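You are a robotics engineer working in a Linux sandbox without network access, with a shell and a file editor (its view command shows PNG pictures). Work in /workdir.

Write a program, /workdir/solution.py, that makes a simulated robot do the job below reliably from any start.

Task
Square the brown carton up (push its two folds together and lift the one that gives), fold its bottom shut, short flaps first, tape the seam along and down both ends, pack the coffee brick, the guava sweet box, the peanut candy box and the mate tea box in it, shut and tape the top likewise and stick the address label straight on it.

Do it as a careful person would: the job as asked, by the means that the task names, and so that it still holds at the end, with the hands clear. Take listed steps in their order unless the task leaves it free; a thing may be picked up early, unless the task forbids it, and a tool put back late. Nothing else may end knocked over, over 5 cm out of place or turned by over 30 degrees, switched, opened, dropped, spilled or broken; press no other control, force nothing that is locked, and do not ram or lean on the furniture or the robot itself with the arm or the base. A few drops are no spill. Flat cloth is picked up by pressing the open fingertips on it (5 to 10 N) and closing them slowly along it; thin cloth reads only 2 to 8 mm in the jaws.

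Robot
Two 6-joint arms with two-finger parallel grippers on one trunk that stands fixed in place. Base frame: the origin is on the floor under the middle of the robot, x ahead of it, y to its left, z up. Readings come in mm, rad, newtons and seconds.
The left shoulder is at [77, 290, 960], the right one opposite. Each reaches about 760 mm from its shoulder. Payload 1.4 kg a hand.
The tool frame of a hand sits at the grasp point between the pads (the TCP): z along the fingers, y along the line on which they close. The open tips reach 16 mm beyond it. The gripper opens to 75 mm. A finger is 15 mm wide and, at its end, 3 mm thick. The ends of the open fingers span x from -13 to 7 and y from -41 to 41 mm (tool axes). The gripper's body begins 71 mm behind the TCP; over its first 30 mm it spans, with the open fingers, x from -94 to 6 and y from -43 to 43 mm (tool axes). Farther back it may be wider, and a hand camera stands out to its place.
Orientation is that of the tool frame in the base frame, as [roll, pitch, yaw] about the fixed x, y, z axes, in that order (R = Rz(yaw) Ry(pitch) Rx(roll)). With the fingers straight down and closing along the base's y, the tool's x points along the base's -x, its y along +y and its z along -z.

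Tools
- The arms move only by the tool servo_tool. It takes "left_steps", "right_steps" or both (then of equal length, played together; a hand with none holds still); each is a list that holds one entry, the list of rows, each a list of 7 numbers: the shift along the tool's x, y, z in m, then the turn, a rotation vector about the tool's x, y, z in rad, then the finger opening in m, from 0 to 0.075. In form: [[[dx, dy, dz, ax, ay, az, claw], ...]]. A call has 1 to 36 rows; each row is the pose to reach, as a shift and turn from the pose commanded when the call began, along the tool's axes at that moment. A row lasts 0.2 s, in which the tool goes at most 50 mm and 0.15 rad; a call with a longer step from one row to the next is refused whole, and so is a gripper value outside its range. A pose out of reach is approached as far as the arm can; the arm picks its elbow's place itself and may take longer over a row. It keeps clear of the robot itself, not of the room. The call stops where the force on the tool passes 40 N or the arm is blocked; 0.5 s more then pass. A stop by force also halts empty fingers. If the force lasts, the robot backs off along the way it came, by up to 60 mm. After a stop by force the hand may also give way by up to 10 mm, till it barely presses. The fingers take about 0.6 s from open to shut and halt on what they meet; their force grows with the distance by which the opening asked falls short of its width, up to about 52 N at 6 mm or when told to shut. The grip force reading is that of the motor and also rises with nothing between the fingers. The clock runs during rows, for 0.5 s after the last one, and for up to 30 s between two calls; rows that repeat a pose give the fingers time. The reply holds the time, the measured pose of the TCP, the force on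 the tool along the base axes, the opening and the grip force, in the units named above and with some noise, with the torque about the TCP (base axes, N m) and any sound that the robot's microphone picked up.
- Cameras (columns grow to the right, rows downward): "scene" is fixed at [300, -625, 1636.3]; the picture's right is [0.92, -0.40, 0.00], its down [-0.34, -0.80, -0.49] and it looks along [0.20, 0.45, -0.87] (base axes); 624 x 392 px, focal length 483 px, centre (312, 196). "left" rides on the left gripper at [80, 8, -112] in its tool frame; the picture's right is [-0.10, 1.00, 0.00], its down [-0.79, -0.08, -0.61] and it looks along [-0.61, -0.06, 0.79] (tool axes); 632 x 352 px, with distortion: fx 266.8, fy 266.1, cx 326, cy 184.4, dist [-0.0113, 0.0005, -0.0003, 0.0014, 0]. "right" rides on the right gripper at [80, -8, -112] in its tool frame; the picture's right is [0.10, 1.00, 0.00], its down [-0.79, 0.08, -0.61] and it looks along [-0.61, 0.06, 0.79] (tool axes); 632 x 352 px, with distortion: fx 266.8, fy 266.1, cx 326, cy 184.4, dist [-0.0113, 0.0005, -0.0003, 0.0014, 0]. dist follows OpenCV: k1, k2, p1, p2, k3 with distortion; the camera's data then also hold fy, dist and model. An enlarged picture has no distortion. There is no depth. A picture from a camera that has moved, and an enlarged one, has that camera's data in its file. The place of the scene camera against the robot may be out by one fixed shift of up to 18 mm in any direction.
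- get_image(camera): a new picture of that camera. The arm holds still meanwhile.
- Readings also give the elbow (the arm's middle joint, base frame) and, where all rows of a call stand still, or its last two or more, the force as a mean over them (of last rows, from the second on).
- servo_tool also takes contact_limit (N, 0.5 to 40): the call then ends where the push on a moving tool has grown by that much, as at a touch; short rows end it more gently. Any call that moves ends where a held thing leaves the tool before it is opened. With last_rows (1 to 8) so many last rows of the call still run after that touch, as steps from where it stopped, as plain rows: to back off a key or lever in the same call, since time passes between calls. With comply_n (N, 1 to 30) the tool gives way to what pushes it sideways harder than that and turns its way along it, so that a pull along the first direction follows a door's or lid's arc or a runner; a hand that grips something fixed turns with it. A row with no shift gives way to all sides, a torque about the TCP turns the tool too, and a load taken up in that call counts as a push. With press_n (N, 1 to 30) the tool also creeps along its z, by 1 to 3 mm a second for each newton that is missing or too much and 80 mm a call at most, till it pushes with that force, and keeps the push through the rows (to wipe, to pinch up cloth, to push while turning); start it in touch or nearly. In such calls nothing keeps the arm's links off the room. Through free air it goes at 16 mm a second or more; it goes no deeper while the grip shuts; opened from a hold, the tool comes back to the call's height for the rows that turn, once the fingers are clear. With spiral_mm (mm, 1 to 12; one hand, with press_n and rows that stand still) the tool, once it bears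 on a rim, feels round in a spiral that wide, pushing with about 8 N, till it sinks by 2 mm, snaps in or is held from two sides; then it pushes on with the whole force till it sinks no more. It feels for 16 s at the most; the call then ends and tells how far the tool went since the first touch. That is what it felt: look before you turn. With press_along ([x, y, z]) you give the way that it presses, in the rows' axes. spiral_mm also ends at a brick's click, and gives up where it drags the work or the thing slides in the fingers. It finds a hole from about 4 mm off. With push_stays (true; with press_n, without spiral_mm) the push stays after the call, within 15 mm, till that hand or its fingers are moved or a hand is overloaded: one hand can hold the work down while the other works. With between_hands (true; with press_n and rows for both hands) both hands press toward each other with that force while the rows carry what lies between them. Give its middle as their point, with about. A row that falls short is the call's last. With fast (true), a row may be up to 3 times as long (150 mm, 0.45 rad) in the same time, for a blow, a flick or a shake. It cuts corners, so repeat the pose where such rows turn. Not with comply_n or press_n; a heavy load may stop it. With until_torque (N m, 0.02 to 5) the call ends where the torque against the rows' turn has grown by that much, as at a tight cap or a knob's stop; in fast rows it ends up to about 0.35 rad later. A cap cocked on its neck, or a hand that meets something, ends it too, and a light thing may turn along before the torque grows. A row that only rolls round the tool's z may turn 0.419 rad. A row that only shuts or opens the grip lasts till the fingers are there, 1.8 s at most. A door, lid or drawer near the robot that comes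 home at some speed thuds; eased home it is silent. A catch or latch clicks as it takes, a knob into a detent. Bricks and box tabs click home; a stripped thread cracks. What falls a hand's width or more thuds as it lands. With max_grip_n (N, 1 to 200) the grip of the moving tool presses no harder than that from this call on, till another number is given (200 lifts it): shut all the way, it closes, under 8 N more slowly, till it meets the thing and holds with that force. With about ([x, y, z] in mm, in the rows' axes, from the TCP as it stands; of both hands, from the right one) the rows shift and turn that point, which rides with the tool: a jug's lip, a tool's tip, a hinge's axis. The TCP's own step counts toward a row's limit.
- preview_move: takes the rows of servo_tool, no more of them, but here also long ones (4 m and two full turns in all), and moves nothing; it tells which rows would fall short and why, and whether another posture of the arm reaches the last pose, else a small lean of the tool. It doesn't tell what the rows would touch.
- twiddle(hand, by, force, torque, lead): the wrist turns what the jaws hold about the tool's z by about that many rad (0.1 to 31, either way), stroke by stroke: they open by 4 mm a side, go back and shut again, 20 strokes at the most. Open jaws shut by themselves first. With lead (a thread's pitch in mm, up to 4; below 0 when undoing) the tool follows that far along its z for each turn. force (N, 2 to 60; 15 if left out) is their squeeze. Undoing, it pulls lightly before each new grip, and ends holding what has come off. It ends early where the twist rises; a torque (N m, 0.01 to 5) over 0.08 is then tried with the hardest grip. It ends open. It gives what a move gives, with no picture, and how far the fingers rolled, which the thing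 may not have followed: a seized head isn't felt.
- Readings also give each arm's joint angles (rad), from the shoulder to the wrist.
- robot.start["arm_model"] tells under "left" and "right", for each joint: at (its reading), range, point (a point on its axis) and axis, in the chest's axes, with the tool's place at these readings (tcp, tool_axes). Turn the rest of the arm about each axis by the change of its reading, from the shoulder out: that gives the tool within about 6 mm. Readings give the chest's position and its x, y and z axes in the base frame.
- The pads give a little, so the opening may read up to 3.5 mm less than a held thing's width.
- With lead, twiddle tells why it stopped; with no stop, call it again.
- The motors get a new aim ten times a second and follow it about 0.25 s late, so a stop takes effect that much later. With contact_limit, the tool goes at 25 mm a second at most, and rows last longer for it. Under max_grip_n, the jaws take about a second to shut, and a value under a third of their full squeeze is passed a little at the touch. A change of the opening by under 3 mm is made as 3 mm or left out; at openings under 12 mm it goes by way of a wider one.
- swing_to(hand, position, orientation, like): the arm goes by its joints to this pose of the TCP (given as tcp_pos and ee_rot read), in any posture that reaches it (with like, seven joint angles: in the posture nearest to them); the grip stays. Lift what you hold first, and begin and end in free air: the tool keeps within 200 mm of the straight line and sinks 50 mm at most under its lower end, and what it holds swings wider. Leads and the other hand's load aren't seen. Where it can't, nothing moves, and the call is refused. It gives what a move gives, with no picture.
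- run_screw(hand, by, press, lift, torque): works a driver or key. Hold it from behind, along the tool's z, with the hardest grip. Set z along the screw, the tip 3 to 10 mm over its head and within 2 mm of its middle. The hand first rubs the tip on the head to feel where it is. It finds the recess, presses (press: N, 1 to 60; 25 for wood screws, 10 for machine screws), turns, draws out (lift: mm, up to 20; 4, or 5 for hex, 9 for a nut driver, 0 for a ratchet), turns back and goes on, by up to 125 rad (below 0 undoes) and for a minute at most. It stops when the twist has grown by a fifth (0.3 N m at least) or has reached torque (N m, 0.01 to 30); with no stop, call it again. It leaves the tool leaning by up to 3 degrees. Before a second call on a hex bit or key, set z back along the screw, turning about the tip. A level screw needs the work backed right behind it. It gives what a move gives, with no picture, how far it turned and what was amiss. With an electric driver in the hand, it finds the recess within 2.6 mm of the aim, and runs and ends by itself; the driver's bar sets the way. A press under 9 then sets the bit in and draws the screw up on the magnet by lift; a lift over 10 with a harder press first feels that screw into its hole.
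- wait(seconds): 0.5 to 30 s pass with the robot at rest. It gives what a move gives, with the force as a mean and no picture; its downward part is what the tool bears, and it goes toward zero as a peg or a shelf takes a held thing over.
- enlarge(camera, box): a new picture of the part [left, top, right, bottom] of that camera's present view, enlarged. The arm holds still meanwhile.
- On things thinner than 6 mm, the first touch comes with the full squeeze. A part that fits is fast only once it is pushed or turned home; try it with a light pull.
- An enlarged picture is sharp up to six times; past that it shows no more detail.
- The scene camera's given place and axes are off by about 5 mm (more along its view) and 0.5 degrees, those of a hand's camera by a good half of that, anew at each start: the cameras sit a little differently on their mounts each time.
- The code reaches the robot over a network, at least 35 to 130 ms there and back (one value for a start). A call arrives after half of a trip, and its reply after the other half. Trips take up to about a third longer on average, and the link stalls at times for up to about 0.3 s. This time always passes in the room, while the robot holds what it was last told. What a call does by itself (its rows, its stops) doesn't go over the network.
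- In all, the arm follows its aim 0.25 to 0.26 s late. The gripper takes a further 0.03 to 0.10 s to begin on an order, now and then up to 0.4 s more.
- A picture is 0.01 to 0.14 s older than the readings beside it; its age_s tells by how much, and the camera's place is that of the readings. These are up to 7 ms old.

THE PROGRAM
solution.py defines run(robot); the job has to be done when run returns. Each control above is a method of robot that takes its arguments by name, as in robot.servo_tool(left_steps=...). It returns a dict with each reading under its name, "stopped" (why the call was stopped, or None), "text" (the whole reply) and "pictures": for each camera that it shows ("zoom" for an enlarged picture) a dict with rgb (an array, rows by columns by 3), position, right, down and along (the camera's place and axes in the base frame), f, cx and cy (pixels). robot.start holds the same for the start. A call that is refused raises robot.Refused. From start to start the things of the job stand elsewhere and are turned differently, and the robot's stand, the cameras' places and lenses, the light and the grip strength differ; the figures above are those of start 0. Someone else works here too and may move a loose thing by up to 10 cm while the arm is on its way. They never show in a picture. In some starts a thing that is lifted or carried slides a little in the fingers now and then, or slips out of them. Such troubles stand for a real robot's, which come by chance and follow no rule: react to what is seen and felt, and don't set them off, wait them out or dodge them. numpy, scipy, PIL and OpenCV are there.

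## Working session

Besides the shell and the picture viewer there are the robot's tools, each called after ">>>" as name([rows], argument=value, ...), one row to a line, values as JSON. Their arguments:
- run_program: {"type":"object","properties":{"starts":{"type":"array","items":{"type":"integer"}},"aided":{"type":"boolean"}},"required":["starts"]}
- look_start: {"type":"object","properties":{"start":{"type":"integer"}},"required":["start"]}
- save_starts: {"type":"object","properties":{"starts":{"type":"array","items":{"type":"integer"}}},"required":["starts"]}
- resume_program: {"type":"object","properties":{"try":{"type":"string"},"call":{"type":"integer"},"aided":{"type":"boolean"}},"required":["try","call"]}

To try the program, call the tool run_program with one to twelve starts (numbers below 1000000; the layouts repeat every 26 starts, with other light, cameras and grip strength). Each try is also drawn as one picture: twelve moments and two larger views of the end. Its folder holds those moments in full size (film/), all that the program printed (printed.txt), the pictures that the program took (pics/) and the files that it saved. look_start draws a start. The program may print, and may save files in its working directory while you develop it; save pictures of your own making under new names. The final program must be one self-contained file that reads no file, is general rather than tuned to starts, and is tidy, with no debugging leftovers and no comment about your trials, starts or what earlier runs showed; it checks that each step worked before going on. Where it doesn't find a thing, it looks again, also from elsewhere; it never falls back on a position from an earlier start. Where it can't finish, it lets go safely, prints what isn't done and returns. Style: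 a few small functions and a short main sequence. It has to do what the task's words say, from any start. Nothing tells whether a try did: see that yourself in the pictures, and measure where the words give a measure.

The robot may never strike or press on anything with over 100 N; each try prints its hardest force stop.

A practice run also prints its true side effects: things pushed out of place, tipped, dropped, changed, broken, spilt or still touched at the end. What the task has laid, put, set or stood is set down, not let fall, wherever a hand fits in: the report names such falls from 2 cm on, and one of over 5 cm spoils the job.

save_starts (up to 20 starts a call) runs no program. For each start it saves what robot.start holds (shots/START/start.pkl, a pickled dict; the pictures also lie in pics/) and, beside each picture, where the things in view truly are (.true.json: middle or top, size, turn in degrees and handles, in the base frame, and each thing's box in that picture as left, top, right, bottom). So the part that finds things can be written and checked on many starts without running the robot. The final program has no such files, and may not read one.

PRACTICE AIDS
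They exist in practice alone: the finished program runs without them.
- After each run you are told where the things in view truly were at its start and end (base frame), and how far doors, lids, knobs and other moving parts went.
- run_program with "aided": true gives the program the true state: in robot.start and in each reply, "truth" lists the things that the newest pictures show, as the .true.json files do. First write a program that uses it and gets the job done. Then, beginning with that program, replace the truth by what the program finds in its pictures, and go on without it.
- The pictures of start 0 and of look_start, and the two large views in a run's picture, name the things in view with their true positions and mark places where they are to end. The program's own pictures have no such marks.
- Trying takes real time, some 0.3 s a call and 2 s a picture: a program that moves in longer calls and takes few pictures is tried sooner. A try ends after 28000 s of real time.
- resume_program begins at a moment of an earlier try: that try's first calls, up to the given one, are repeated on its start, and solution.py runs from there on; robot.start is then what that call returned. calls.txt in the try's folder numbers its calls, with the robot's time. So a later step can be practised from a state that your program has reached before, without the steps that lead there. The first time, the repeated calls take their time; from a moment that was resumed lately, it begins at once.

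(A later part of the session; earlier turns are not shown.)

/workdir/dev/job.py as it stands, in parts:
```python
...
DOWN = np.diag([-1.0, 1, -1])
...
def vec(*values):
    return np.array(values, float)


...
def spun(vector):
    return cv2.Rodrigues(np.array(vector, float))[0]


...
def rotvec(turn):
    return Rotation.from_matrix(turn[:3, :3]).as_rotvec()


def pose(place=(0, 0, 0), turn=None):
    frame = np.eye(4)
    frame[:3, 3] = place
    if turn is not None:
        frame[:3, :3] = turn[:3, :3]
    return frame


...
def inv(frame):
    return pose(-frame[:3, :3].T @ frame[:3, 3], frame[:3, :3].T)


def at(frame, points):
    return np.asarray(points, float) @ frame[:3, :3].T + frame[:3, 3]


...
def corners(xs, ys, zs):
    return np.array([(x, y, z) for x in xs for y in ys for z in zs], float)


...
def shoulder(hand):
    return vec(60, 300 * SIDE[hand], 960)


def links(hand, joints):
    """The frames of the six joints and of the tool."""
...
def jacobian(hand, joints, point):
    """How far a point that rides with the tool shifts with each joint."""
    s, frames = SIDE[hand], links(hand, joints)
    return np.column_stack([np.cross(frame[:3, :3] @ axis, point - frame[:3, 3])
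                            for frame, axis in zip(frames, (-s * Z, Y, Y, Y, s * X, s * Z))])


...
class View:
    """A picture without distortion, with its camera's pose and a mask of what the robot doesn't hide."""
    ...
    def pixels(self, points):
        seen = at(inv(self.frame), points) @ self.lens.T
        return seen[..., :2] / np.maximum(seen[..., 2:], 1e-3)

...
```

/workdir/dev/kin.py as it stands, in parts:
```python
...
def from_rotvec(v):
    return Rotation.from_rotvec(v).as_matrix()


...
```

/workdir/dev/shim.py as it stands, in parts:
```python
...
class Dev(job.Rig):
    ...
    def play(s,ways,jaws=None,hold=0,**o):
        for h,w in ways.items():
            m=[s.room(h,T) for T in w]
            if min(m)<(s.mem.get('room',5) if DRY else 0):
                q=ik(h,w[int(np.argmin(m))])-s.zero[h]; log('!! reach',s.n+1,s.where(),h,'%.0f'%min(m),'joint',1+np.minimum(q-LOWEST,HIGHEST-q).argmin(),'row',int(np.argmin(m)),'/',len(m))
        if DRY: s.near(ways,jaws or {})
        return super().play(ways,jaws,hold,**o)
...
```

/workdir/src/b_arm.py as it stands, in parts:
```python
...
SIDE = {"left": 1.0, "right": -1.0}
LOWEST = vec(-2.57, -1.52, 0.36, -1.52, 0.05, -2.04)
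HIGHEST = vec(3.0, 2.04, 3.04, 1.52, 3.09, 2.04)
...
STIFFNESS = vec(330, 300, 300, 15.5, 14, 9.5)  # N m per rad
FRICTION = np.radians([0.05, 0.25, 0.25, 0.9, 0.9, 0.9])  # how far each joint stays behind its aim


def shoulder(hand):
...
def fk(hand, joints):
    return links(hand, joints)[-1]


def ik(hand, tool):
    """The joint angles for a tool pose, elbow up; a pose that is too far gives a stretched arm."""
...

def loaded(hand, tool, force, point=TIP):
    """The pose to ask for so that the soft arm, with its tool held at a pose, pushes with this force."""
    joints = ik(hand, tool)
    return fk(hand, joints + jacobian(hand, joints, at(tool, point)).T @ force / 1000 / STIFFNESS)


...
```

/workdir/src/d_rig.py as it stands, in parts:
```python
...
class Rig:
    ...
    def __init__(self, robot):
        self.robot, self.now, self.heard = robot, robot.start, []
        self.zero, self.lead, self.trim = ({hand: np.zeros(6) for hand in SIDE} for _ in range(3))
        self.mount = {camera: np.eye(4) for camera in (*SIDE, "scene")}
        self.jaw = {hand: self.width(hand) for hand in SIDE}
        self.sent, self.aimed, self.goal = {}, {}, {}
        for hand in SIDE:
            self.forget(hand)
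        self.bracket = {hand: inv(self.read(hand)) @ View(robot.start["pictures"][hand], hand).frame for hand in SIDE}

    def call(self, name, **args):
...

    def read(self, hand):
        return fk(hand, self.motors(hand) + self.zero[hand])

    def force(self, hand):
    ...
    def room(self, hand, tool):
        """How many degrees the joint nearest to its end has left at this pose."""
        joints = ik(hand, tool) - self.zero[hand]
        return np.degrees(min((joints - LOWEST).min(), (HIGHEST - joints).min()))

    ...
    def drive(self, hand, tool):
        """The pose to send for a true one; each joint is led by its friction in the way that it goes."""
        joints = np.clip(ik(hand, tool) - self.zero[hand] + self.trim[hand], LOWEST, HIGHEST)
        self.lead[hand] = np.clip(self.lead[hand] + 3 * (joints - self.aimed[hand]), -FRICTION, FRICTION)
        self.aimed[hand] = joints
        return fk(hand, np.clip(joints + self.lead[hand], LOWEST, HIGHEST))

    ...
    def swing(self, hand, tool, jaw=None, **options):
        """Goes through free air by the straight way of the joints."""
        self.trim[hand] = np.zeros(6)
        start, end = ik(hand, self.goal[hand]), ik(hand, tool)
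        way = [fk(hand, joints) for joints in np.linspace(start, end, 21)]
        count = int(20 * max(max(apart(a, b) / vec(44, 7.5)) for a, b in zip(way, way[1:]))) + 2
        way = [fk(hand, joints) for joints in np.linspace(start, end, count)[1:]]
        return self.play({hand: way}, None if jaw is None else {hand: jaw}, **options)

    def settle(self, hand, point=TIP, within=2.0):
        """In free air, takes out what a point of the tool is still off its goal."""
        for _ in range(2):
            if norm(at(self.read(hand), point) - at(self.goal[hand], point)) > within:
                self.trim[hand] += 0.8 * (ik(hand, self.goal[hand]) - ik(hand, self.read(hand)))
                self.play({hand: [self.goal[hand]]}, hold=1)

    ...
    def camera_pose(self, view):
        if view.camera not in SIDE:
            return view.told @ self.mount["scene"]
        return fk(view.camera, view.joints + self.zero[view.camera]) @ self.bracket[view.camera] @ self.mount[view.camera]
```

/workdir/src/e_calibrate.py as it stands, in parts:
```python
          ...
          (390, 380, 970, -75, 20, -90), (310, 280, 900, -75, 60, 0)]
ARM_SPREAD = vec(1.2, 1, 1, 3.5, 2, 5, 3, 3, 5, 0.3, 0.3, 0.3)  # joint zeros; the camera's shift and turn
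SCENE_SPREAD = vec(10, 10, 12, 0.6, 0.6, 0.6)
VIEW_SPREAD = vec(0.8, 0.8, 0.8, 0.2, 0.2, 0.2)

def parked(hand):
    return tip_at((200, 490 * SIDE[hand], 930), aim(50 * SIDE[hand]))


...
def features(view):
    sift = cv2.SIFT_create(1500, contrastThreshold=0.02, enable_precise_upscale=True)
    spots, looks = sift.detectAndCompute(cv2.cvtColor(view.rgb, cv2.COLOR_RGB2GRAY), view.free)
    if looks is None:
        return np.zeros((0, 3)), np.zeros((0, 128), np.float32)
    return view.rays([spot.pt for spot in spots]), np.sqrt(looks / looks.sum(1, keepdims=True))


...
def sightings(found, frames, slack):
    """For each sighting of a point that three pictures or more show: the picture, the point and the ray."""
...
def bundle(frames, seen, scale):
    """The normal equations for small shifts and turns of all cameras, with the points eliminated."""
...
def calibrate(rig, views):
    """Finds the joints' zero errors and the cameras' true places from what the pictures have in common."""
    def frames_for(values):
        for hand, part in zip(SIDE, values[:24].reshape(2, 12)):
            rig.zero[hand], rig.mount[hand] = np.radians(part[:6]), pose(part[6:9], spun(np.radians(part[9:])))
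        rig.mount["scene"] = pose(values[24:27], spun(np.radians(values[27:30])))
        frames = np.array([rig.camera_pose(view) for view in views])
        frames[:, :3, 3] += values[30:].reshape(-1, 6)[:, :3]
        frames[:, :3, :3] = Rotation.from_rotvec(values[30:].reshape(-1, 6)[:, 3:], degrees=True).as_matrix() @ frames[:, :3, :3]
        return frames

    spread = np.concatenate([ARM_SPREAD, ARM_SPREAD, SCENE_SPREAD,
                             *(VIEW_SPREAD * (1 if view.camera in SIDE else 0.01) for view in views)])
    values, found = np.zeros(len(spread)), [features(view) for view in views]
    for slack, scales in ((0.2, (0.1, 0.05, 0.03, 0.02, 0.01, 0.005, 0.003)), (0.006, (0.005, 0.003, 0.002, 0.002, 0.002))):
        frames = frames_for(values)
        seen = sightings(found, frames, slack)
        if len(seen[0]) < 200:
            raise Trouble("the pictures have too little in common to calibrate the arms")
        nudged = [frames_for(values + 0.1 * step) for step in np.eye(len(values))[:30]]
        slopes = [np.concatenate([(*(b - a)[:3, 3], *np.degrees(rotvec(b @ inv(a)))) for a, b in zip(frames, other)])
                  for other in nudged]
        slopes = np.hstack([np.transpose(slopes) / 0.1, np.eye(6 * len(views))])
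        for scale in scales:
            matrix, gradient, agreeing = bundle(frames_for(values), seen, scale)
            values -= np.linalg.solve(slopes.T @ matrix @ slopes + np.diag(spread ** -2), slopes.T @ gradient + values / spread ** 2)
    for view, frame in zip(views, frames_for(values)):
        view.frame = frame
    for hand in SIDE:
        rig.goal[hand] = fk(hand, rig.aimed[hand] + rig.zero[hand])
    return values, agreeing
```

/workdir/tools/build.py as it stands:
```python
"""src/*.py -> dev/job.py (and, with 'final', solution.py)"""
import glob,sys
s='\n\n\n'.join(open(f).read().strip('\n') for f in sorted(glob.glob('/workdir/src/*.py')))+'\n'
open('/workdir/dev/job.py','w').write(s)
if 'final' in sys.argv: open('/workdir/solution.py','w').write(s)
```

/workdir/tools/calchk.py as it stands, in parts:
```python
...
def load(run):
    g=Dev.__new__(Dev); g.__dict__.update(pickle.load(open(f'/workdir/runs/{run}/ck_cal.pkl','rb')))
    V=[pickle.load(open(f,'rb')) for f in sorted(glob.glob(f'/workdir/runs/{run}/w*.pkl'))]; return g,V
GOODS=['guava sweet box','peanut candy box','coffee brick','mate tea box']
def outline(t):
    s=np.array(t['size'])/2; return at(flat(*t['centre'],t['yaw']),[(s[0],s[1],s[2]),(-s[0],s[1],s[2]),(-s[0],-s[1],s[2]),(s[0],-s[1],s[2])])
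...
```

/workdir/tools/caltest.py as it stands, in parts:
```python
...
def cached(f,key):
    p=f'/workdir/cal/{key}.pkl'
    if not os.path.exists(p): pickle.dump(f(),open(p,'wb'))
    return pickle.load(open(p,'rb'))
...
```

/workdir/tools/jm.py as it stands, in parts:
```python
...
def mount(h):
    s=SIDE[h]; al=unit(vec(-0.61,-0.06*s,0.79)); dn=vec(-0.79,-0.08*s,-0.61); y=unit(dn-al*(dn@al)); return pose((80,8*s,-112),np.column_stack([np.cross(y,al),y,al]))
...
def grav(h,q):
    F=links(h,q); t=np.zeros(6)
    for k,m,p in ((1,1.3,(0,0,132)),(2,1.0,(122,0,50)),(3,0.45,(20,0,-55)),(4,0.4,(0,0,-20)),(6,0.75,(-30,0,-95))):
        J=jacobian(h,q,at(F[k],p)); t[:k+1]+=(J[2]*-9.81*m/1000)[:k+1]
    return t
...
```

```bash
cd /workdir && cat tools/calchk.py tools/jm.py; ls cal runs | tail -30; cat runs/077_start12/log.txt | cut -c1-220 | tail -24
```

```text
import sys,glob,pickle; sys.path.insert(0,'/workdir/dev')
from shim import *
np.set_printoptions(precision=1,suppress=True,linewidth=190)
def load(run):
    g=Dev.__new__(Dev); g.__dict__.update(pickle.load(open(f'/workdir/runs/{run}/ck_cal.pkl','rb')))
    V=[pickle.load(open(f,'rb')) for f in sorted(glob.glob(f'/workdir/runs/{run}/w*.pkl'))]; return g,V
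GOODS=['guava sweet box','peanut candy box','coffee brick','mate tea box']
def outline(t):
    s=np.array(t['size'])/2; return at(flat(*t['centre'],t['yaw']),[(s[0],s[1],s[2]),(-s[0],s[1],s[2]),(-s[0],-s[1],s[2]),(s[0],-s[1],s[2])])
def crop(v,truth,names=GOODS+['address label'],size=300,k=1):
    P=np.vstack([v.pixels(outline(truth[n])) for n in names]); c=(P.max(0)+P.min(0))/2; s=size/(np.ptp(P,axis=0).max()*1.15)
    A=np.array([[s,0,size/2-s*c[0]],[0,s,size/2-s*c[1]]]); im=cv2.warpAffine(v.rgb,A,(size,size),flags=cv2.INTER_CUBIC)
    for n in names: cv2.polylines(im,[np.int32((v.pixels(outline(truth[n]))*s+A[:,2])*16)],True,(0,255,255),1,cv2.LINE_AA,4)
    return im
if __name__=='__main__':
    rows=[]
    for run in sys.argv[1:]:
        g,V=load(run)
        for v in V: v.frame=g.camera_pose(v)
        rows.append(np.hstack([crop(V[i],g.truth) for i in (0,5,16,17,26)]))
    Image.fromarray(np.vstack(rows)).save('/workdir/view/m.png')
import sys; sys.path.insert(0,'/workdir/tools')
from ba import *
from scipy.optimize import least_squares
def mount(h):
    s=SIDE[h]; al=unit(vec(-0.61,-0.06*s,0.79)); dn=vec(-0.79,-0.08*s,-0.61); y=unit(dn-al*(dn@al)); return pose((80,8*s,-112),np.column_stack([np.cross(y,al),y,al]))
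def tool(p,h): return pose(p['now'][h+'_tcp_pos'],Rotation.from_euler('xyz',p['now'][h+'_ee_rot']).as_matrix())
def grav(h,q):
    F=links(h,q); t=np.zeros(6)
    for k,m,p in ((1,1.3,(0,0,132)),(2,1.0,(122,0,50)),(3,0.45,(20,0,-55)),(4,0.4,(0,0,-20)),(6,0.75,(-30,0,-95))):
        J=jacobian(h,q,at(F[k],p)); t[:k+1]+=(J[2]*-9.81*m/1000)[:k+1]
    return t
def data(run):
    P=load(run); B=pickle.load(open(f'/workdir/cal/{run}.pkl','rb')); D=[]; last={}
    for i,p in enumerate(P):
        h=p['cam']
        if h=='scene': continue
        q=np.delete(np.array(p['now'][h+'_joint angles']),2); dq=q-last.get(h,q); last[h]=q
        if (B['en'][B['c']==i]<0.004).sum()<45: continue
        D.append(dict(h=h,q=q,dq=dq,T=B['T'][i],T0=B['T0'][i],tool=tool(p,h),g=grav(h,q),qc=ik(h,p['cmd'][h]),i=i))
    return P,B,D
def six(x): return pose(x[:3],from_rotvec(np.radians(x[3:6])))
def fit(D,terms,show=True):
    Bs=[np.array([t(d) for t in terms]) for d in D]; n=len(terms)*6+6
    def pred(x,d,b):
        y=x[7:].reshape(2,-1)[int(d['h']=='right')]; dq=np.radians((y[6:].reshape(-1,6)*b).sum(0))
        return fk(d['h'],d['q']+dq)@inv(fk(d['h'],d['q']))@d['T0']@six(y[:6])
    def meas(x,T): T=pose((450,0,900))@six(x)@pose((-450,0,-900))@T; T[:3,3]=vec(450,0,900)+(T[:3,3]-vec(450,0,900))*(1+x[6]/100); return T
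    def res(x,raw=False):
        R=[]
        for d,b in zip(D,Bs):
            E=inv(pred(x,d,b))@meas(x,d['T']); R.append(np.r_[E[:3,3],np.degrees(rotvec(E[:3,:3]))])
        R=np.array(R)
        if raw: return R
        y=x[7:].reshape(2,-1)
        return np.r_[(R*[1,1,1,4,4,4]).ravel(),(y[:,:6]/[3,3,3,.3,.3,.3]).ravel(),y[:,6:].ravel()/3]
    r=least_squares(res,np.zeros(7+2*n),loss='soft_l1',f_scale=1.5,max_nfev=12); x=r.x; R=res(x,True)
    print('rms',np.sqrt((R**2).mean(0)),'med',np.median(np.abs(R),0),'gauge',x[:7])
    if show: print(np.hstack([x[7:7+n].reshape(-1,6),x[7+n:].reshape(-1,6)]))
    return x,R,[meas(x,d['T']) for d in D]
if __name__=='__main__':
    P,B,D=data(sys.argv[1]); print(len(D))
    E=np.array([np.r_[(e:=inv(fk(d['h'],d['q']))@d['tool'])[:3,3],np.degrees(rotvec(e[:3,:3]))] for d in D]); print('fk vs reading',np.abs(E).max(0))
    E=np.array([np.r_[(e:=inv(d['tool']@mount(d['h']))@d['T0'])[:3,3],np.degrees(rotvec(e[:3,:3]))] for d in D]); print('mount',E[0],E[-1],E[:20].std(0))
    one=lambda d:np.ones(6); g=lambda d:d['g']; sg=lambda d:np.tanh(d['g']/0.05); mv=lambda d:np.tanh(d['dq']/0.03); q=lambda d:d['q']-vec(.3,.4,1.4,0,1.57,0)
    for name,t in (('const',[one]),('+g',[one,g]),('+g+sg',[one,g,sg]),('+g+sg+mv+q',[one,g,sg,mv,q])):
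        print(name); fit(D,t)
052_start17
053_start17
054_start17
055_start17
056_start17
057_start17
058_start17
059_start17
060_start17
061_start17
062_start17
063_start17
064_start17
065_start17
066_start17
067_start17
068_start17
069_start17
070_start17
071_start17
072_start17
073_start17
074_start17
075_start17
076_start12
076_start17
077_start12
077_start17
077_start22
077_start7
[ 2.  -1.2  0.7 -4.2  1.4  2.6 -2.2  5.3 -1.4  0.1 -0.1 -0. ] [-0.9 -1.1  1.2 -2.1 -0.6  2.8 -0.   4.5 -0.9  0.1 -0.  -0. ] [-13.7  -5.3  39.1  -0.6   1.6   0.6] [191.  97.  52.  15.  68. 152. 118. 146. 113. 120. 211. 23
CHECKPOINT cal call 67
[68 t=128] swing |l (385,99,884) e(2,-1,0) F(0,1,-1) w75
[69 t=129] settled |l (383,102,885) e(0,2,0) F(-2,0,0) w75
[71 t=132] swing |l (437,195,856) e(-4,1,-4) F(2,0,-1) w75
[73 t=134] settled |l (442,194,861) e(1,0,1) F(1,-1,0) w75
[75 t=138] swing |l (400,301,863) e(0,1,-1) F(-2,-1,0) w75
[75 t=138] settled |l (400,301,863) e(0,1,-1) F(-2,-1,0) w75
[78 t=145] swing |r (385,-100,885) e(2,0,0) F(-2,-2,0) w75
[79 t=146] settled |r (382,-101,885) e(-1,-1,0) F(-1,1,0) w75
[81 t=149] swing |r (437,-195,857) e(-4,-1,-3) F(2,1,-1) w75
[83 t=151] settled |r (442,-194,861) e(1,0,2) F(-2,0,0) w75
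[85 t=155] swing |r (401,-301,863) e(1,-1,-1) F(-2,1,0) w75
[85 t=155] settled |r (401,-301,863) e(1,-1,-1) F(-2,1,0) w75
real 171 s, sim 157 s, 87 calls
```

```bash
cd /workdir && cat > tools/anchor.py <<'E'
"""similarity that lays the truth on calibrated views -> true camera poses in cal/T<run>.pkl"""
import sys; sys.path.insert(0,'/workdir/tools')
from caltest import *
from scipy.optimize import minimize
from scipy.ndimage import map_coordinates
def grads(v,s):
    L=cv2.GaussianBlur(np.log(v.rgb.astype(np.float32)+20),(0,0),s); G=np.sqrt((cv2.Sobel(L,-1,1,0)**2+cv2.Sobel(L,-1,0,1)**2).sum(2)); return np.tanh(G*s/3)
def shift_of(V,G,P,r=24):
    S=[]
    for v,g in zip(V,G):
        u=v.pixels(P); ok=map_coordinates(cv2.erode(v.free,np.ones((21,21))),u.T[::-1],order=0)>0
        if ok.mean()>.6: S.append((v,g,P[ok]))
    f=lambda d:-sum(map_coordinates(g,v.pixels(Q+d).T[::-1],order=1).sum() for v,g,Q in S)
    C=corners(np.arange(-r,r+1,4),np.arange(-r,r+1,4),(-6,-2,2,6)); d=min(C,key=f)
    return minimize(f,d,method='Nelder-Mead',options=dict(xatol=.1,fatol=.01,initial_simplex=d+np.vstack([[0,0,0],2*np.eye(3)]))).x,len(S)
ring=lambda o:np.vstack([o+k*(np.roll(o,1,0)-o) for k in np.linspace(.1,.9,9)])
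if __name__=='__main__':
  for run in sys.argv[1:]:
    def make():
        g,V=load(run); V=V[:33]; F=cached(lambda:[features(v) for v in V],'F'+run); it=iter(F); job.features=lambda v:next(it)
        x,n=calibrate(g,V); return x,n,[v.frame for v in V]
    x,n,Fr=cached(make,'C'+run); g,V=load(run); V=V[:33]
    for v,f in zip(V,Fr): v.frame=f
    G=[grads(v,1.2) for v in V]; print(run,x[:12],x[12:24],x[24:30])
    for nm in ['address label']+GOODS:
        print('  ',nm[:8],I(g.truth[nm]['centre']),*shift_of(V,G,ring(outline(g.truth[nm]))))
    print([(k,I(t['centre']),I(t['size']),round(t['yaw'])) for k,t in g.truth.items() if k not in GOODS and 'centre' in t][:30] if run==sys.argv[1] else '')
E
(python3 tools/anchor.py 077_start12 077_start17 > /tmp/a1.txt &  python3 tools/anchor.py 077_start22 077_start7 | cut -c1-200 > /tmp/a2.txt; wait); cat /tmp/a1.txt /tmp/a2.txt
```

```text
077_start12 [ 1.5 -0.6 -0.  -4.1  1.4  2.3 -2.3  4.5 -3.9  0.2 -0.2 -0.1] [-1.2 -0.2  0.3 -2.2 -0.5  2.6  0.7  2.2 -4.2  0.1 -0.  -0. ] [-19.3  -6.5  25.8  -0.6   1.5   0.5]
   address  (608,33,815) [12.1 -8.2  1.1] 23
   guava sw (414,8,761) [12.9 -4.5  1.1] 20
   peanut c (500,108,763) [13.3 -6.9  0.9] 21
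   coffee b (414,108,764) [14.3 -5.5  1.1] 15
   mate tea (500,8,764) [12.7 -5.7  0.6] 27
077_start22 [ 0.6  0.7 -0.2  4.2 -0.8 -1.  -2.7 -1.8 -5.4  0.   0.3  0.3] [-0.4  0.6  0.5  5.   0.7 -2.3  0.1  2.4  1.4 -0.1 -0.  -0. ] [12.9 -1.2  3.1 -0.2  0.9  0.4]
   address  (615,-17,815) [-20.4  -6.9  -1.8] 19
   guava sw (511,-34,761) [-21.5  -6.   -1.6] 23
   peanut c (397,34,763) [-20.2  -5.4  -0.3] 21
   coffee b (412,-51,764) [-20.8  -5.2  -0.8] 20
   mate tea (496,51,764) [-20.3  -5.9  -1.3] 24Traceback (most recent call last):
  File "/workdir/tools/anchor.py", line 27, in <module>
    print([(k,I(t['centre']),I(t['size']),round(t['yaw'])) for k,t in g.truth.items() if k not in GOODS and 'centre' in t][:30] if run==sys.argv[1] else '')
                               ~^^^^^^^^
KeyError: 'size'
Traceback (most recent call last):
  File "/workdir/tools/anchor.py", line 27, in <module>
    print([(k,I(t['centre']),I(t['size']),round(t['yaw'])) for k,t in g.truth.items() if k not in GOODS and 'centre' in t][:30] if run==sys.argv[1] else '')
                               ~^^^^^^^^
KeyError: 'size'
```

```bash
cd /workdir && sed -i '$d' tools/anchor.py && (python3 tools/anchor.py 077_start17 > /tmp/a1.txt &  python3 tools/anchor.py 077_start7 | cut -c1-200 > /tmp/a2.txt; wait); cat /tmp/a1.txt /tmp/a2.txt
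```

```text
077_start17 [-0.1 -0.4  0.5  0.1  0.8  5.   2.4  1.3  6.5 -0.2  0.2  0. ] [ 0.2  0.2 -0.2  0.   0.   7.   0.2  3.6  2.3  0.1 -0.   0. ] [ 9.3 -1.9 12.   0.1 -0.9  0.2]
   address  (576,105,815) [-2.4  2.9  1.1] 22
   guava sw (378,110,761) [-1.4  1.8  2.2] 16
   peanut c (458,214,763) [-2.2  1.8  1.4] 15
   coffee b (372,210,764) [-1.3  1.   2.4] 13
   mate tea (464,115,764) [-2.   2.4  1.4] 21
077_start7 [-0.5  0.4  0.1 -0.8 -0.8  4.7 -0.4  1.6 -2.   0.2  0.   0. ] [ 0.1 -0.   0.5 -1.3  0.6 -1.1 -2.3  1.8  2.6 -0.   0.1  0.1] [ 7.  -0.9 14.9 -0.7 -0.5 -0.1]
   address  (527,51,815) [ 2.1 -2.4 -2.2] 22
   guava sw (317,100,761) [ 2.9 -1.9 -1.6] 11
   peanut c (422,20,763) [ 2.4 -2.9 -2.7] 19
   coffee b (417,106,764) [ 3.1 -2.6 -2.7] 14
   mate tea (322,14,764) [ 2.1 -1.8 -1.9] 14
```

```bash
cd /workdir && cat > tools/jm2.py <<'E'
"""BA with richer arm models; gauge left to priors; reports base shifts in the truth frame"""
import sys; sys.path.insert(0,'/workdir/tools')
from anchor import *
from jm import grav
SH={'077_start12':(13,-6,1),'077_start22':(-20.6,-5.9,-1.2),'077_start17':(-1.9,2,1.7),'077_start7':(2.5,-2.3,-2.2)}
def prep(run):
    x,n,Fr=cached(None,'C'+run); g,V=load(run); V=V[:33]; F=cached(None,'F'+run)
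    seen=cached(lambda:sightings(F,np.array(Fr),0.006),'S'+run)
    last={}
    for v in V:
        if v.camera in SIDE: v.g=grav(v.camera,v.joints); v.dq=v.joints-last.get(v.camera,ik(v.camera,parked(v.camera))); last[v.camera]=v.joints
    return g,V,x,np.array(Fr),seen
TERMS=dict(base=([15,15,15],),brot=([.5,.5,.01],),flex=([.1,.2,.2,1,1,1],),back=([.3]*6,),mv=([.3]*6,),slope=([.7]*6,),link=([2]*6,))
def solve(run,terms,slack=VIEW_SPREAD,spread={}):
    g,V,x0,Fr,seen=prep(run); sp=[ARM_SPREAD]+[np.array(spread.get(t,TERMS[t][0]),float) for t in terms]; ends=np.cumsum([len(s) for s in sp]); m=ends[-1]; N=2*m+6
    def cam(v,x):
        if v.camera not in SIDE: return v.told@pose(x[2*m:2*m+3],spun(np.radians(x[2*m+3:N])))
        h=v.camera; P=dict(zip(['arm']+terms,np.split(x[:2*m].reshape(2,m)[int(h=='right')],ends[:-1]))); dq=P['arm'][:6].copy()
        if 'flex' in P: dq+=P['flex']*v.g
        if 'back' in P: dq+=P['back']*np.tanh(v.g/.05)
        if 'mv' in P: dq+=P['mv']*np.tanh(v.dq/.03)
        if 'slope' in P: dq+=P['slope']*(v.joints-vec(.3,.4,1.4,0,1.57,0))
        L=links(h,v.joints+np.radians(dq)); T=L[-1].copy()
        if 'link' in P:
            l=P['link']; T[:3,3]+=L[0][:3,0]*l[0]+L[1][:3,2]*l[1]+L[2][:3,0]*l[2]+L[2][:3,2]*l[3]+L[3][:3,2]*l[4]+L[3][:3,1]*l[5]
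        if 'brot' in P: T=pose(shoulder(h),spun(np.radians(P['brot'])))@pose(-shoulder(h))@T
        if 'base' in P: T[:3,3]+=P['base']
        return T@g.bracket[h]@pose(P['arm'][6:9],spun(np.radians(P['arm'][9:])))
    def frames_for(x):
        f=np.array([cam(v,x) for v in V]); s=x[N:].reshape(-1,6); f[:,:3,3]+=s[:,:3]; f[:,:3,:3]=Rotation.from_rotvec(s[:,3:],degrees=True).as_matrix()@f[:,:3,:3]; return f
    S=np.concatenate(sp+sp+[SCENE_SPREAD]+[slack*(1 if v.camera in SIDE else .01) for v in V]); x=np.zeros(len(S)); x[:12]=x0[:12]; x[m:m+12]=x0[12:24]; x[2*m:]=x0[24:]
    f=frames_for(x); sl=[np.concatenate([(*(b-a)[:3,3],*np.degrees(rotvec(b@inv(a)))) for a,b in zip(f,frames_for(x+.1*e))]) for e in np.eye(len(x))[:N]]; sl=np.hstack([np.transpose(sl)/.1,np.eye(6*len(V))])
    for sc in (.002,)*5:
        M,gr,ag=bundle(frames_for(x),seen,sc); H=sl.T@M@sl+np.diag(S**-2); x-=np.linalg.solve(H,sl.T@gr+x/S**2)
    f=frames_for(x); sig=np.sqrt(np.diag(np.linalg.inv(H))); hv=[i for i,v in enumerate(V) if v.camera in SIDE and ag[i]>30]
    d=(f[hv,:3,3]-Fr[hv,:3,3]).mean(0)+SH[run]; s=x[N:].reshape(-1,6)[hv]
    print(run[4:],'+'.join(terms),'prior cost %.0f slack cost %.0f'%(((x/S)[:N]**2).sum(),((x/S)[N:]**2).sum()),'rms %.2f mm %.2f deg'%(np.sqrt((s[:,:3]**2).mean()),np.sqrt((s[:,3:]**2).mean())),'shift',d,'scene',x[2*m:N])
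    return x[:2*m].reshape(2,m),sig[:2*m].reshape(2,m),d,g,V
if __name__=='__main__':
    for run in SH:
        for terms in [t.split('+') if t else [] for t in sys.argv[1:]]:
            x,s,d,g,V=solve(run,terms)
            if terms[:1]==['base']: x[:,12:15]-=d
            print(x)
E
python3 tools/jm2.py '' base
```

```text
start12  prior cost 28 slack cost 167 rms 0.71 mm 0.22 deg shift [13.1  -6.01  0.88] scene [-19.45  -6.51  26.29  -0.57   1.49   0.55]
[[ 1.46 -0.59  0.01 -4.17  1.39  2.32 -2.31  4.56 -3.75  0.21 -0.18 -0.08]
 [-1.17 -0.23  0.34 -2.18 -0.54  2.56  0.71  2.16 -4.01  0.09 -0.02 -0.02]]
start12 base prior cost 15 slack cost 136 rms 0.53 mm 0.22 deg shift [5.01 0.11 5.26] scene [-6.46 -0.61 10.76 -0.57  0.6  -0.55]
[[  0.14   0.05  -0.38  -4.4    1.41   2.42  -3.49   3.27  -3.69   0.22  -0.17  -0.05 -22.5    4.55   1.61]
 [  0.35   0.22  -0.03  -2.25  -0.53   2.66   1.59   1.26  -4.73   0.1   -0.01  -0.04  -6.13  -2.36  -0.11]]
start22  prior cost 16 slack cost 135 rms 0.57 mm 0.21 deg shift [-20.67  -5.87  -1.17] scene [13.31 -1.25  2.82 -0.2   0.85  0.37]
[[ 0.57  0.71 -0.17  4.23 -0.84 -1.05 -2.8  -1.79 -5.5   0.03  0.33  0.33]
 [-0.38  0.62  0.55  4.94  0.74 -2.28  0.06  2.43  1.32 -0.09 -0.02 -0.03]]
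start22 base prior cost 13 slack cost 132 rms 0.55 mm 0.21 deg shift [-11.58  -0.35  -0.22] scene [ 8.82  0.41  0.8  -0.23  0.47 -0.07]
[[-0.03  0.67 -0.02  4.12 -0.83 -1.08 -2.64 -1.75 -5.09  0.03  0.34  0.34 17.43  3.3   1.9 ]
 [ 0.18  0.46  0.59  5.06  0.73 -2.29 -0.16  2.79  1.18 -0.09 -0.01 -0.02 24.2   4.71  0.08]]
start17  prior cost 13 slack cost 122 rms 0.67 mm 0.17 deg shift [-1.85  1.96  1.74] scene [ 9.19 -1.8  11.89  0.08 -0.91  0.26]
[[-0.05 -0.34  0.47  0.1   0.85  5.02  2.34  1.46  6.43 -0.24  0.16  0.04]
 [ 0.2   0.21 -0.17  0.    0.03  6.97  0.18  3.61  2.24  0.11 -0.01  0.02]]
start17 base prior cost 11 slack cost 84 rms 0.42 mm 0.17 deg shift [-5.34  1.23  3.1 ] scene [ 4.18  1.15  3.48  0.07 -0.65  0.6 ]
[[ 0.52  0.13 -0.07  0.15  0.85  5.13  1.29  0.38  5.65 -0.23  0.15  0.06  3.51  3.3  -1.5 ]
 [-0.12  0.88 -0.55 -0.28  0.07  7.07  1.28  2.1   2.23  0.1  -0.01 -0.01 -2.25 -4.4   1.14]]
start7  prior cost 9 slack cost 96 rms 0.49 mm 0.18 deg shift [ 2.46 -2.31 -2.23] scene [ 7.03 -0.76 15.25 -0.71 -0.55 -0.05]
[[-0.46  0.42  0.06 -0.84 -0.79  4.72 -0.45  1.52 -2.07  0.16  0.02  0.01]
 [ 0.1  -0.04  0.54 -1.27  0.58 -1.08 -2.25  1.78  2.6  -0.03  0.1   0.13]]
start7 base prior cost 6 slack cost 88 rms 0.43 mm 0.17 deg shift [ 1.4  -6.48  0.56] scene [ 0.16  0.67  5.91 -0.73 -0.26  0.23]
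[[ 0.06  0.66 -0.16 -0.87 -0.79  4.78 -0.93  1.03 -2.41  0.16  0.02  0.02 -0.46  5.68  2.64]
 [-0.28  0.26  0.36 -1.37  0.6  -1.03 -1.76  1.21  2.64 -0.04  0.1   0.12 -5.51  2.09  3.35]]
```

```bash
cd /workdir && cat > /tmp/t.py <<'E'
import sys; sys.path.insert(0,'/workdir/tools')
from jm2 import *
np.set_printoptions(precision=2,suppress=True,linewidth=200)
for run in SH:
    x,s,d,g,V=solve(run,['base'])
    for h,p in zip(SIDE,x):
        out=[]
        for ref in (pose((305,135*SIDE[h],995),aim(0)),pose((400,200*SIDE[h],850),aim(0)),pose((400,300*SIDE[h],800),aim(0,20))):
            q=ik(h,ref); out.append(I(fk(h,q+np.radians(p[:6]))[:3,3]+p[12:15]-d-ref[:3,3]))
        print('  ',h,*out)
for terms in (['base','flex'],['base','back'],['base','mv'],['base','slope'],['base','link'],['base','brot']):
    for run in SH:
        x,s,d,g,V=solve(run,terms); print('    ',x[:,15:].ravel())
print(s)
E
python3 /tmp/t.py | cut -c1-130
```

```text
start12 base prior cost 15 slack cost 136 rms 0.53 mm 0.22 deg shift [5.01 0.11 5.26] scene [-6.46 -0.61 10.76 -0.57  0.6  -0.55]
   left (-3,-4,0) (-2,1,0) (-2,6,7)
   right (1,7,-2) (2,6,-3) (3,3,1)
start22 base prior cost 13 slack cost 132 rms 0.55 mm 0.21 deg shift [-11.58  -0.35  -0.22] scene [ 8.82  0.41  0.8  -0.23  0.47 -
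   left (2,10,3) (-1,7,2) (-2,2,-4)
   right (5,-10,0) (0,-4,1) (-3,2,-7)
start17 base prior cost 11 slack cost 84 rms 0.42 mm 0.17 deg shift [-5.34  1.23  3.1 ] scene [ 4.18  1.15  3.48  0.07 -0.65  0.6 
   left (3,-1,-2) (3,-1,-2) (3,-1,-2)
   right (2,2,-1) (1,1,-2) (1,0,-1)
start7 base prior cost 6 slack cost 88 rms 0.43 mm 0.17 deg shift [ 1.4  -6.48  0.56] scene [ 0.16  0.67  5.91 -0.73 -0.26  0.23]
   left (2,-3,0) (2,-1,-1) (3,-1,0)
   right (0,1,0) (-2,-1,0) (-3,-2,1)
start12 base+flex prior cost 19 slack cost 71 rms 0.44 mm 0.15 deg shift [4.12 0.25 4.3 ] scene [-7.05 -0.79 11.67 -0.67  0.7  -0.
     [ 0.    0.04 -0.01  0.35  1.14  0.56  0.    0.02  0.01  0.33 -0.07  1.12]
start22 base+flex prior cost 15 slack cost 49 rms 0.43 mm 0.11 deg shift [-12.89  -0.23  -1.32] scene [ 7.75  0.61  2.62 -0.33  0.
     [0.   0.03 0.   0.45 1.18 0.28 0.   0.02 0.08 0.4  0.72 0.57]
start17 base+flex prior cost 14 slack cost 30 rms 0.33 mm 0.09 deg shift [-6.07  1.36  2.49] scene [ 4.82  1.65  4.65  0.04 -0.79 
     [ 0.    0.03  0.01  0.36  0.66  0.59  0.    0.02 -0.01  0.37  0.69  0.68]
start7 base+flex prior cost 9 slack cost 29 rms 0.32 mm 0.09 deg shift [ 0.32 -6.89 -1.09] scene [ 0.87  0.37  6.83 -0.82 -0.34  0
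     [0.   0.02 0.02 0.38 0.58 0.42 0.   0.04 0.03 0.41 0.91 0.3 ]
start12 base+back prior cost 17 slack cost 90 rms 0.48 mm 0.17 deg shift [4.72 0.06 4.41] scene [-6.78 -0.54 11.23 -0.61  0.65 -0.
     [ 0.    0.01 -0.03  0.18  0.22  0.14  0.    0.02  0.    0.23 -0.02  0.19]
start22 base+back prior cost 16 slack cost 69 rms 0.49 mm 0.13 deg shift [-12.36  -0.52  -1.21] scene [ 8.08  0.73  1.8  -0.28  0.
     [0.   0.06 0.01 0.26 0.25 0.11 0.   0.04 0.06 0.28 0.15 0.15]
start17 base+back prior cost 14 slack cost 40 rms 0.35 mm 0.11 deg shift [-5.63  1.49  2.41] scene [ 4.59  1.65  4.19  0.06 -0.72 
     [ 0.    0.01  0.    0.23  0.15  0.14  0.    0.08 -0.04  0.24  0.14  0.14]
start7 base+back prior cost 9 slack cost 40 rms 0.34 mm 0.11 deg shift [ 0.93 -6.38 -0.72] scene [ 0.68  0.79  6.25 -0.77 -0.3   0
     [ 0.    0.05 -0.    0.26  0.1   0.11  0.    0.02  0.04  0.28  0.2   0.09]
start12 base+mv prior cost 16 slack cost 102 rms 0.48 mm 0.19 deg shift [4.87 0.1  5.58] scene [-6.35 -0.74 10.64 -0.57  0.61 -0.5
     [-0.09  0.04 -0.04 -0.12 -0.16  0.01 -0.16 -0.02 -0.07 -0.11 -0.1  -0.06]
start22 base+mv prior cost 14 slack cost 109 rms 0.51 mm 0.19 deg shift [-11.65  -0.4   -0.09] scene [ 8.8   0.32  0.64 -0.23  0.4
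     [-0.06  0.02 -0.02 -0.07 -0.13 -0.06 -0.09 -0.01 -0.02 -0.1  -0.13 -0.11]
start17 base+mv prior cost 12 slack cost 54 rms 0.35 mm 0.13 deg shift [-5.29  1.24  3.43] scene [ 4.02  1.05  3.32  0.09 -0.64  0
     [-0.13  0.   -0.06 -0.12 -0.11 -0.03 -0.12 -0.   -0.06 -0.11 -0.13 -0.04]
start7 base+mv prior cost 7 slack cost 65 rms 0.41 mm 0.14 deg shift [ 1.18 -6.36  0.9 ] scene [ 0.25  0.66  5.86 -0.72 -0.27  0.2
     [-0.08  0.02 -0.04 -0.1  -0.13 -0.02 -0.11 -0.   -0.05 -0.13 -0.16 -0.04]
start12 base+slope prior cost 18 slack cost 72 rms 0.45 mm 0.15 deg shift [3.79 1.01 6.05] scene [-6.69 -0.81 12.74 -0.66  0.69 -0
     [-0.26  0.08 -0.28 -0.41 -0.64 -0.04  0.   -0.08 -0.42 -0.49  0.04 -0.11]
start22 base+slope prior cost 18 slack cost 57 rms 0.47 mm 0.11 deg shift [-13.02   0.94   0.24] scene [ 8.69  0.13  3.31 -0.32  0
     [-0.11 -0.12 -0.44 -0.54 -0.56 -0.07  0.04 -0.07 -0.39 -0.55 -0.29 -0.12]
start17 base+slope prior cost 14 slack cost 36 rms 0.36 mm 0.09 deg shift [-6.1  -0.15  4.11] scene [ 3.82  0.99  6.08  0.04 -0.77
     [-0.1  -0.03 -0.44 -0.52 -0.32 -0.07 -0.11 -0.13 -0.46 -0.51 -0.33 -0.07]
start7 base+slope prior cost 11 slack cost 38 rms 0.37 mm 0.10 deg shift [-0.61 -9.33  1.25] scene [-0.01 -0.25  9.79 -0.81 -0.32 
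     [-0.07 -0.09 -0.41 -0.51 -0.26 -0.05 -0.09 -0.01 -0.44 -0.54 -0.43 -0.06]
start12 base+link prior cost 17 slack cost 121 rms 0.44 mm 0.21 deg shift [5.42 0.46 6.73] scene [-6.52 -0.72 10.13 -0.52  0.57 -0
     [-1.23  0.94  0.07  0.26  0.89  0.96  1.12  0.81 -0.76 -0.19  2.39  0.83]
start22 base+link prior cost 16 slack cost 116 rms 0.42 mm 0.21 deg shift [-11.56   0.01   1.37] scene [ 8.89 -0.2   0.71 -0.2   0
     [-0.25  0.17 -0.33  0.26  1.05  0.01  0.58  2.06 -1.18 -0.32  2.07 -0.05]
start17 base+link prior cost 13 slack cost 74 rms 0.33 mm 0.17 deg shift [-5.03  0.98  4.3 ] scene [ 4.07  0.58  3.18  0.1  -0.63 
     [ 0.22  1.1  -0.84 -0.01  1.6  -0.22  0.84  0.83 -0.47  0.26  1.18  0.29]
start7 base+link prior cost 9 slack cost 75 rms 0.31 mm 0.17 deg shift [ 1.91 -7.12  2.5 ] scene [-0.1   0.34  5.96 -0.69 -0.22  0
     [ 1.    1.28 -0.55 -0.1   1.91 -0.91  0.23  1.52 -0.62 -0.4   1.28 -0.01]
start12 base+brot prior cost 16 slack cost 90 rms 0.46 mm 0.17 deg shift [6.68 0.28 6.6 ] scene [-4.91  0.26  9.63 -0.36  0.38 -0.
     [ 0.05  0.09 -0.    0.   -0.83  0.  ]
start22 base+brot prior cost 13 slack cost 111 rms 0.53 mm 0.19 deg shift [-11.45  -0.1    0.7 ] scene [ 9.23  0.79  1.3  -0.14  0
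     [ 0.12  0.18 -0.   -0.21 -0.29  0.  ]
start17 base+brot prior cost 10 slack cost 80 rms 0.41 mm 0.17 deg shift [-4.67  0.41  3.19] scene [ 2.83  0.21  3.14  0.03 -0.45 
     [ 0.01 -0.24 -0.   -0.22 -0.23 -0.  ]
start7 base+brot prior cost 6 slack cost 80 rms 0.42 mm 0.16 deg shift [ 1.79 -6.73  2.93] scene [-0.63  1.9   7.1  -0.6  -0.21  0
     [ 0.21 -0.22 -0.   -0.07 -0.09 -0.  ]
[[0.4  0.16 0.2  0.16 0.07 0.3  0.72 0.42 0.59 0.07 0.19 0.23 9.86 8.14 8.84 0.27 0.3  0.01]
 [0.4  0.16 0.19 0.15 0.07 0.3  0.7  0.42 0.59 0.07 0.19 0.23 8.06 8.07 7.89 0.27 0.3  0.01]]
```

```bash
cd /workdir && cat > /tmp/t.py <<'E'
import sys; sys.path.insert(0,'/workdir/tools')
import jm2
from jm2 import *
np.set_printoptions(precision=2,suppress=True,linewidth=200)
jm2.grav=lambda h,q:-jacobian(h,q,at(fk(h,q),(-30,0,-100)))[2]*0.009
for terms in (['base','flex'],['base','flex','back'],['base','flex','back','mv','slope']):
    A=[]
    for run in SH:
        x,s,d,g,V=solve(run,terms); A+=list(x[:,15:])
    print(np.mean(A,0).reshape(-1,6))
E
python3 /tmp/t.py | cut -c1-110
```

```text
start12 base+flex prior cost 19 slack cost 71 rms 0.45 mm 0.15 deg shift [4.18 0.27 4.31] scene [-7.02 -0.84 1
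start22 base+flex prior cost 16 slack cost 50 rms 0.43 mm 0.11 deg shift [-12.82  -0.26  -1.34] scene [ 7.74  
start17 base+flex prior cost 14 slack cost 31 rms 0.34 mm 0.09 deg shift [-6.05  1.36  2.53] scene [ 4.84  1.6
start7 base+flex prior cost 10 slack cost 30 rms 0.33 mm 0.09 deg shift [ 0.37 -6.83 -1.06] scene [ 0.92  0.35
[[0.   0.07 0.01 0.46 0.72 0.51]]
start12 base+flex+back prior cost 18 slack cost 68 rms 0.44 mm 0.14 deg shift [4.23 0.22 4.24] scene [-6.95 -0
start22 base+flex+back prior cost 16 slack cost 46 rms 0.43 mm 0.10 deg shift [-12.79  -0.35  -1.4 ] scene [ 7
start17 base+flex+back prior cost 13 slack cost 30 rms 0.34 mm 0.08 deg shift [-6.02  1.42  2.49] scene [ 4.78
start7 base+flex+back prior cost 9 slack cost 29 rms 0.32 mm 0.09 deg shift [ 0.43 -6.75 -1.13] scene [ 0.85  
[[0.   0.08 0.01 0.3  0.64 0.05]
 [0.   0.02 0.01 0.09 0.02 0.08]]
start12 base+flex+back+mv+slope prior cost 18 slack cost 44 rms 0.38 mm 0.11 deg shift [4.16 0.02 4.75] scene 
start22 base+flex+back+mv+slope prior cost 15 slack cost 33 rms 0.38 mm 0.08 deg shift [-12.72  -0.39  -1.17] 
start17 base+flex+back+mv+slope prior cost 13 slack cost 15 rms 0.25 mm 0.06 deg shift [-6.02  0.69  3.45] sce
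start7 base+flex+back+mv+slope prior cost 10 slack cost 19 rms 0.26 mm 0.07 deg shift [ 0.11 -7.55 -0.21] scen
[[ 0.    0.05  0.05  0.17  0.3   0.04]
 [ 0.    0.02  0.    0.11  0.03  0.07]
 [-0.07 -0.05 -0.04 -0.07 -0.07 -0.05]
 [ 0.02  0.2  -0.03 -0.04 -0.1   0.04]]
```

```bash
cd /workdir && python3 - <<'E'
import re
p='src/b_arm.py'; s=open(p).read()
s=s.replace('''FRICTION = np.radians([0.05, 0.25, 0.25, 0.9, 0.9, 0.9])  # how far each joint stays behind its aim
''','''FRICTION = np.radians([0.05, 0.25, 0.25, 0.9, 0.9, 0.9])  # how far each joint stays behind its aim
GIVE = np.radians([0.06, 0.06, 0.02, 0.45, 0.65, 0.5])  # per N m, beyond what the motors read
''')
s=s.replace('''def loaded(''','''def sag(hand, joints):
    """How far the hand's weight bends the joints unseen."""
    return -0.009 * GIVE * jacobian(hand, joints, at(fk(hand, joints), (-30, 0, -100)))[2]


def loaded(''')
open(p,'w').write(s)
p='src/d_rig.py'; s=open(p).read()
s=s.replace('''        self.mount = {camera''','''        self.base = {hand: np.zeros(3) for hand in SIDE}
        self.mount = {camera''')
s=s.replace('''        self.bracket = {hand: inv(self.read(hand)) @ View(robot.start["pictures"][hand], hand).frame for hand in SIDE}
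''','''        self.bracket = {hand: inv(self.sent[hand]) @ View(robot.start["pictures"][hand], hand).frame for hand in SIDE}
''')
s=s.replace('''    def read(self, hand):
        return fk(hand, self.motors(hand) + self.zero[hand])
''','''    def tool_at(self, hand, motors):
        return pose(self.base[hand]) @ fk(hand, motors + self.zero[hand] + sag(hand, motors))

    def motors_for(self, hand, tool):
        motors = ik(hand, pose(-self.base[hand]) @ tool) - self.zero[hand]
        return motors - sag(hand, motors)

    def read(self, hand):
        return self.tool_at(hand, self.motors(hand))
''')
s=s.replace("joints = ik(hand, tool) - self.zero[hand]\n        return np.degrees","joints = self.motors_for(hand, tool)\n        return np.degrees")
s=s.replace("np.clip(ik(hand, tool) - self.zero[hand] + self.trim[hand], LOWEST, HIGHEST)","np.clip(self.motors_for(hand, tool) + self.trim[hand], LOWEST, HIGHEST)")
s=s.replace("return fk(view.camera, view.joints + self.zero[view.camera]) @ self.bracket","return self.tool_at(view.camera, view.joints) @ self.bracket")
s=s.replace('''        start, end = ik(hand, self.goal[hand]), ik(hand, tool)
        way = [fk(hand, joints) for joints in np.linspace(start, end, 21)]''','''        start, end = self.motors_for(hand, self.goal[hand]), self.motors_for(hand, tool)
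        way = [fk(hand, motors) for motors in np.linspace(start, end, 21)]''')
s=s.replace("way = [fk(hand, joints) for joints in np.linspace(start, end, count)[1:]]","way = [self.tool_at(hand, motors) for motors in np.linspace(start, end, count)[1:-1]] + [tool]")
s=s.replace("0.8 * (ik(hand, self.goal[hand]) - ik(hand, self.read(hand)))","0.8 * (self.motors_for(hand, self.goal[hand]) - self.motors(hand))")
open(p,'w').write(s)
p='src/e_calibrate.py'; s=open(p).read()
s=s.replace('''ARM_SPREAD = vec(1.2, 1, 1, 3.5, 2, 5, 3, 3, 5, 0.3, 0.3, 0.3)  # joint zeros; the camera's shift and turn
SCENE_SPREAD = vec(10, 10, 12, 0.6, 0.6, 0.6)
VIEW_SPREAD = vec(0.8, 0.8, 0.8, 0.2, 0.2, 0.2)''','''# The usual errors of an arm's joint zeros, of its camera's place and turn, and of its TCP in the middle of its range.
ARM_SPREAD = vec(0.5, 0.6, 0.5, 3.5, 1.5, 5, 3, 3, 4, 0.3, 0.3, 0.3, 3, 3, 3)
SCENE_SPREAD = vec(8, 8, 10, 0.6, 0.6, 0.6)
VIEW_SPREAD = vec(0.6, 0.6, 0.6, 0.15, 0.15, 0.15)''')
s=s.replace('''        for hand, part in zip(SIDE, values[:24].reshape(2, 12)):
            rig.zero[hand], rig.mount[hand] = np.radians(part[:6]), pose(part[6:9], spun(np.radians(part[9:])))
        rig.mount["scene"] = pose(values[24:27], spun(np.radians(values[27:30])))
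''','''        for hand, part in zip(SIDE, values[:30].reshape(2, 15)):
            rig.zero[hand], rig.mount[hand] = np.radians(part[:6]), pose(part[6:9], spun(np.radians(part[9:12])))
            middle = vec(400, 200 * SIDE[hand], 850)
            rig.base[hand] = middle + part[12:] - fk(hand, ik(hand, pose(middle, DOWN)) + rig.zero[hand])[:3, 3]
        rig.mount["scene"] = pose(values[30:33], spun(np.radians(values[33:36])))
''')
s=s.replace("values[30:].reshape","values[36:].reshape").replace("np.eye(len(values))[:30]","np.eye(len(values))[:36]")
s=s.replace("rig.goal[hand] = fk(hand, rig.aimed[hand] + rig.zero[hand])","rig.goal[hand] = rig.tool_at(hand, rig.aimed[hand])")
open(p,'w').write(s)
p='dev/shim.py'; s=open(p).read()
s=s.replace("q=ik(h,w[int(np.argmin(m))])-s.zero[h];","q=s.motors_for(h,w[int(np.argmin(m))]);")
open(p,'w').write(s)
p='tools/calchk.py'; s=open(p).read()
s=s.replace("    V=[pickle","    if not hasattr(g,'base'): g.base={h:np.zeros(3) for h in SIDE}\n    V=[pickle")
open(p,'w').write(s)
p='tools/caltest.py'; s=open(p).read()
s=s.replace("x[:12],x[12:24],x[24:30]","x[:15],x[15:30],x[30:36]").replace("x[60:]","x[66:]")
open(p,'w').write(s)
E
python3 tools/build.py; (python3 tools/caltest.py 077_start12 077_start17 > /tmp/a1.txt &  python3 tools/caltest.py 077_start22 077_start7 > /tmp/a2.txt; wait); cat /tmp/a1.txt /tmp/a2.txt
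```

```text
077_start12 [ 0.3 -0.1 -0.3 -4.6  1.4  2.5 -3.8  2.5 -2.8  0.3 -0.2 -0.1 -1.6 -2.5  2. ] [ 0.2  0.1  0.  -2.4 -0.6  2.7  1.7  0.5 -4.   0.2 -0.  -0.   1.   2.9 -0.7] [-2.4  2.3 15.2 -0.7  0.8 -0.5] 6639.0 45s slack rms [0.4 0.4 0.3 0.2 0.1 0.2]
   error [array([-1.4,  3.2, -3.2]), array([-1.7,  2.3, -2.9])]
077_start17 [ 0.4 -0.  -0.  -0.   0.8  5.2  1.  -0.6  6.7 -0.2  0.1  0.1 -0.2 -1.   0.5] [ 0.   0.7 -0.5 -0.5  0.   7.2  1.4  1.3  3.1  0.2 -0.  -0.  -1.1  1.3  0.2] [ 9.2  2.8  6.5  0.  -0.9  0.6] 5418.0 35s slack rms [0.3 0.3 0.2 0.1 0.1 0.1]
   error [array([-1.8, -0.5, -2.9]), array([-1.8, -0.3, -2.1])]
077_start22 [-0.   0.5  0.2  3.8 -0.9 -0.9 -2.7 -2.4 -3.9  0.1  0.3  0.4 -1.   5.4  1.2] [ 0.2  0.3  0.6  4.9  0.7 -2.2 -0.2  2.2  2.  -0.   0.  -0.   0.4 -4.9 -0.8] [-3.1 -1.9  7.6 -0.3  0.6 -0.2] 6150.0 44s slack rms [0.5 0.3 0.2 0.1 0.1 0.1]
   error [array([-1.5,  1.8, -4.5]), array([-1.5,  1.1, -2.9])]
077_start7 [-0.1  0.4 -0.1 -1.  -0.8  4.9 -1.   0.4 -1.4  0.2  0.   0.   1.  -0.9 -0.1] [-0.1  0.1  0.4 -1.5  0.6 -0.9 -1.7  0.5  3.5  0.   0.1  0.1 -1.5 -0.   0.3] [ 0.5 -3.7  9.9 -0.8 -0.5  0.2] 4971.0 36s slack rms [0.4 0.3 0.3 0.1 0.1 0.1]
   error [array([-1.4, -0.9, -3. ]), array([-1.3, -0.2, -2.7])]
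```

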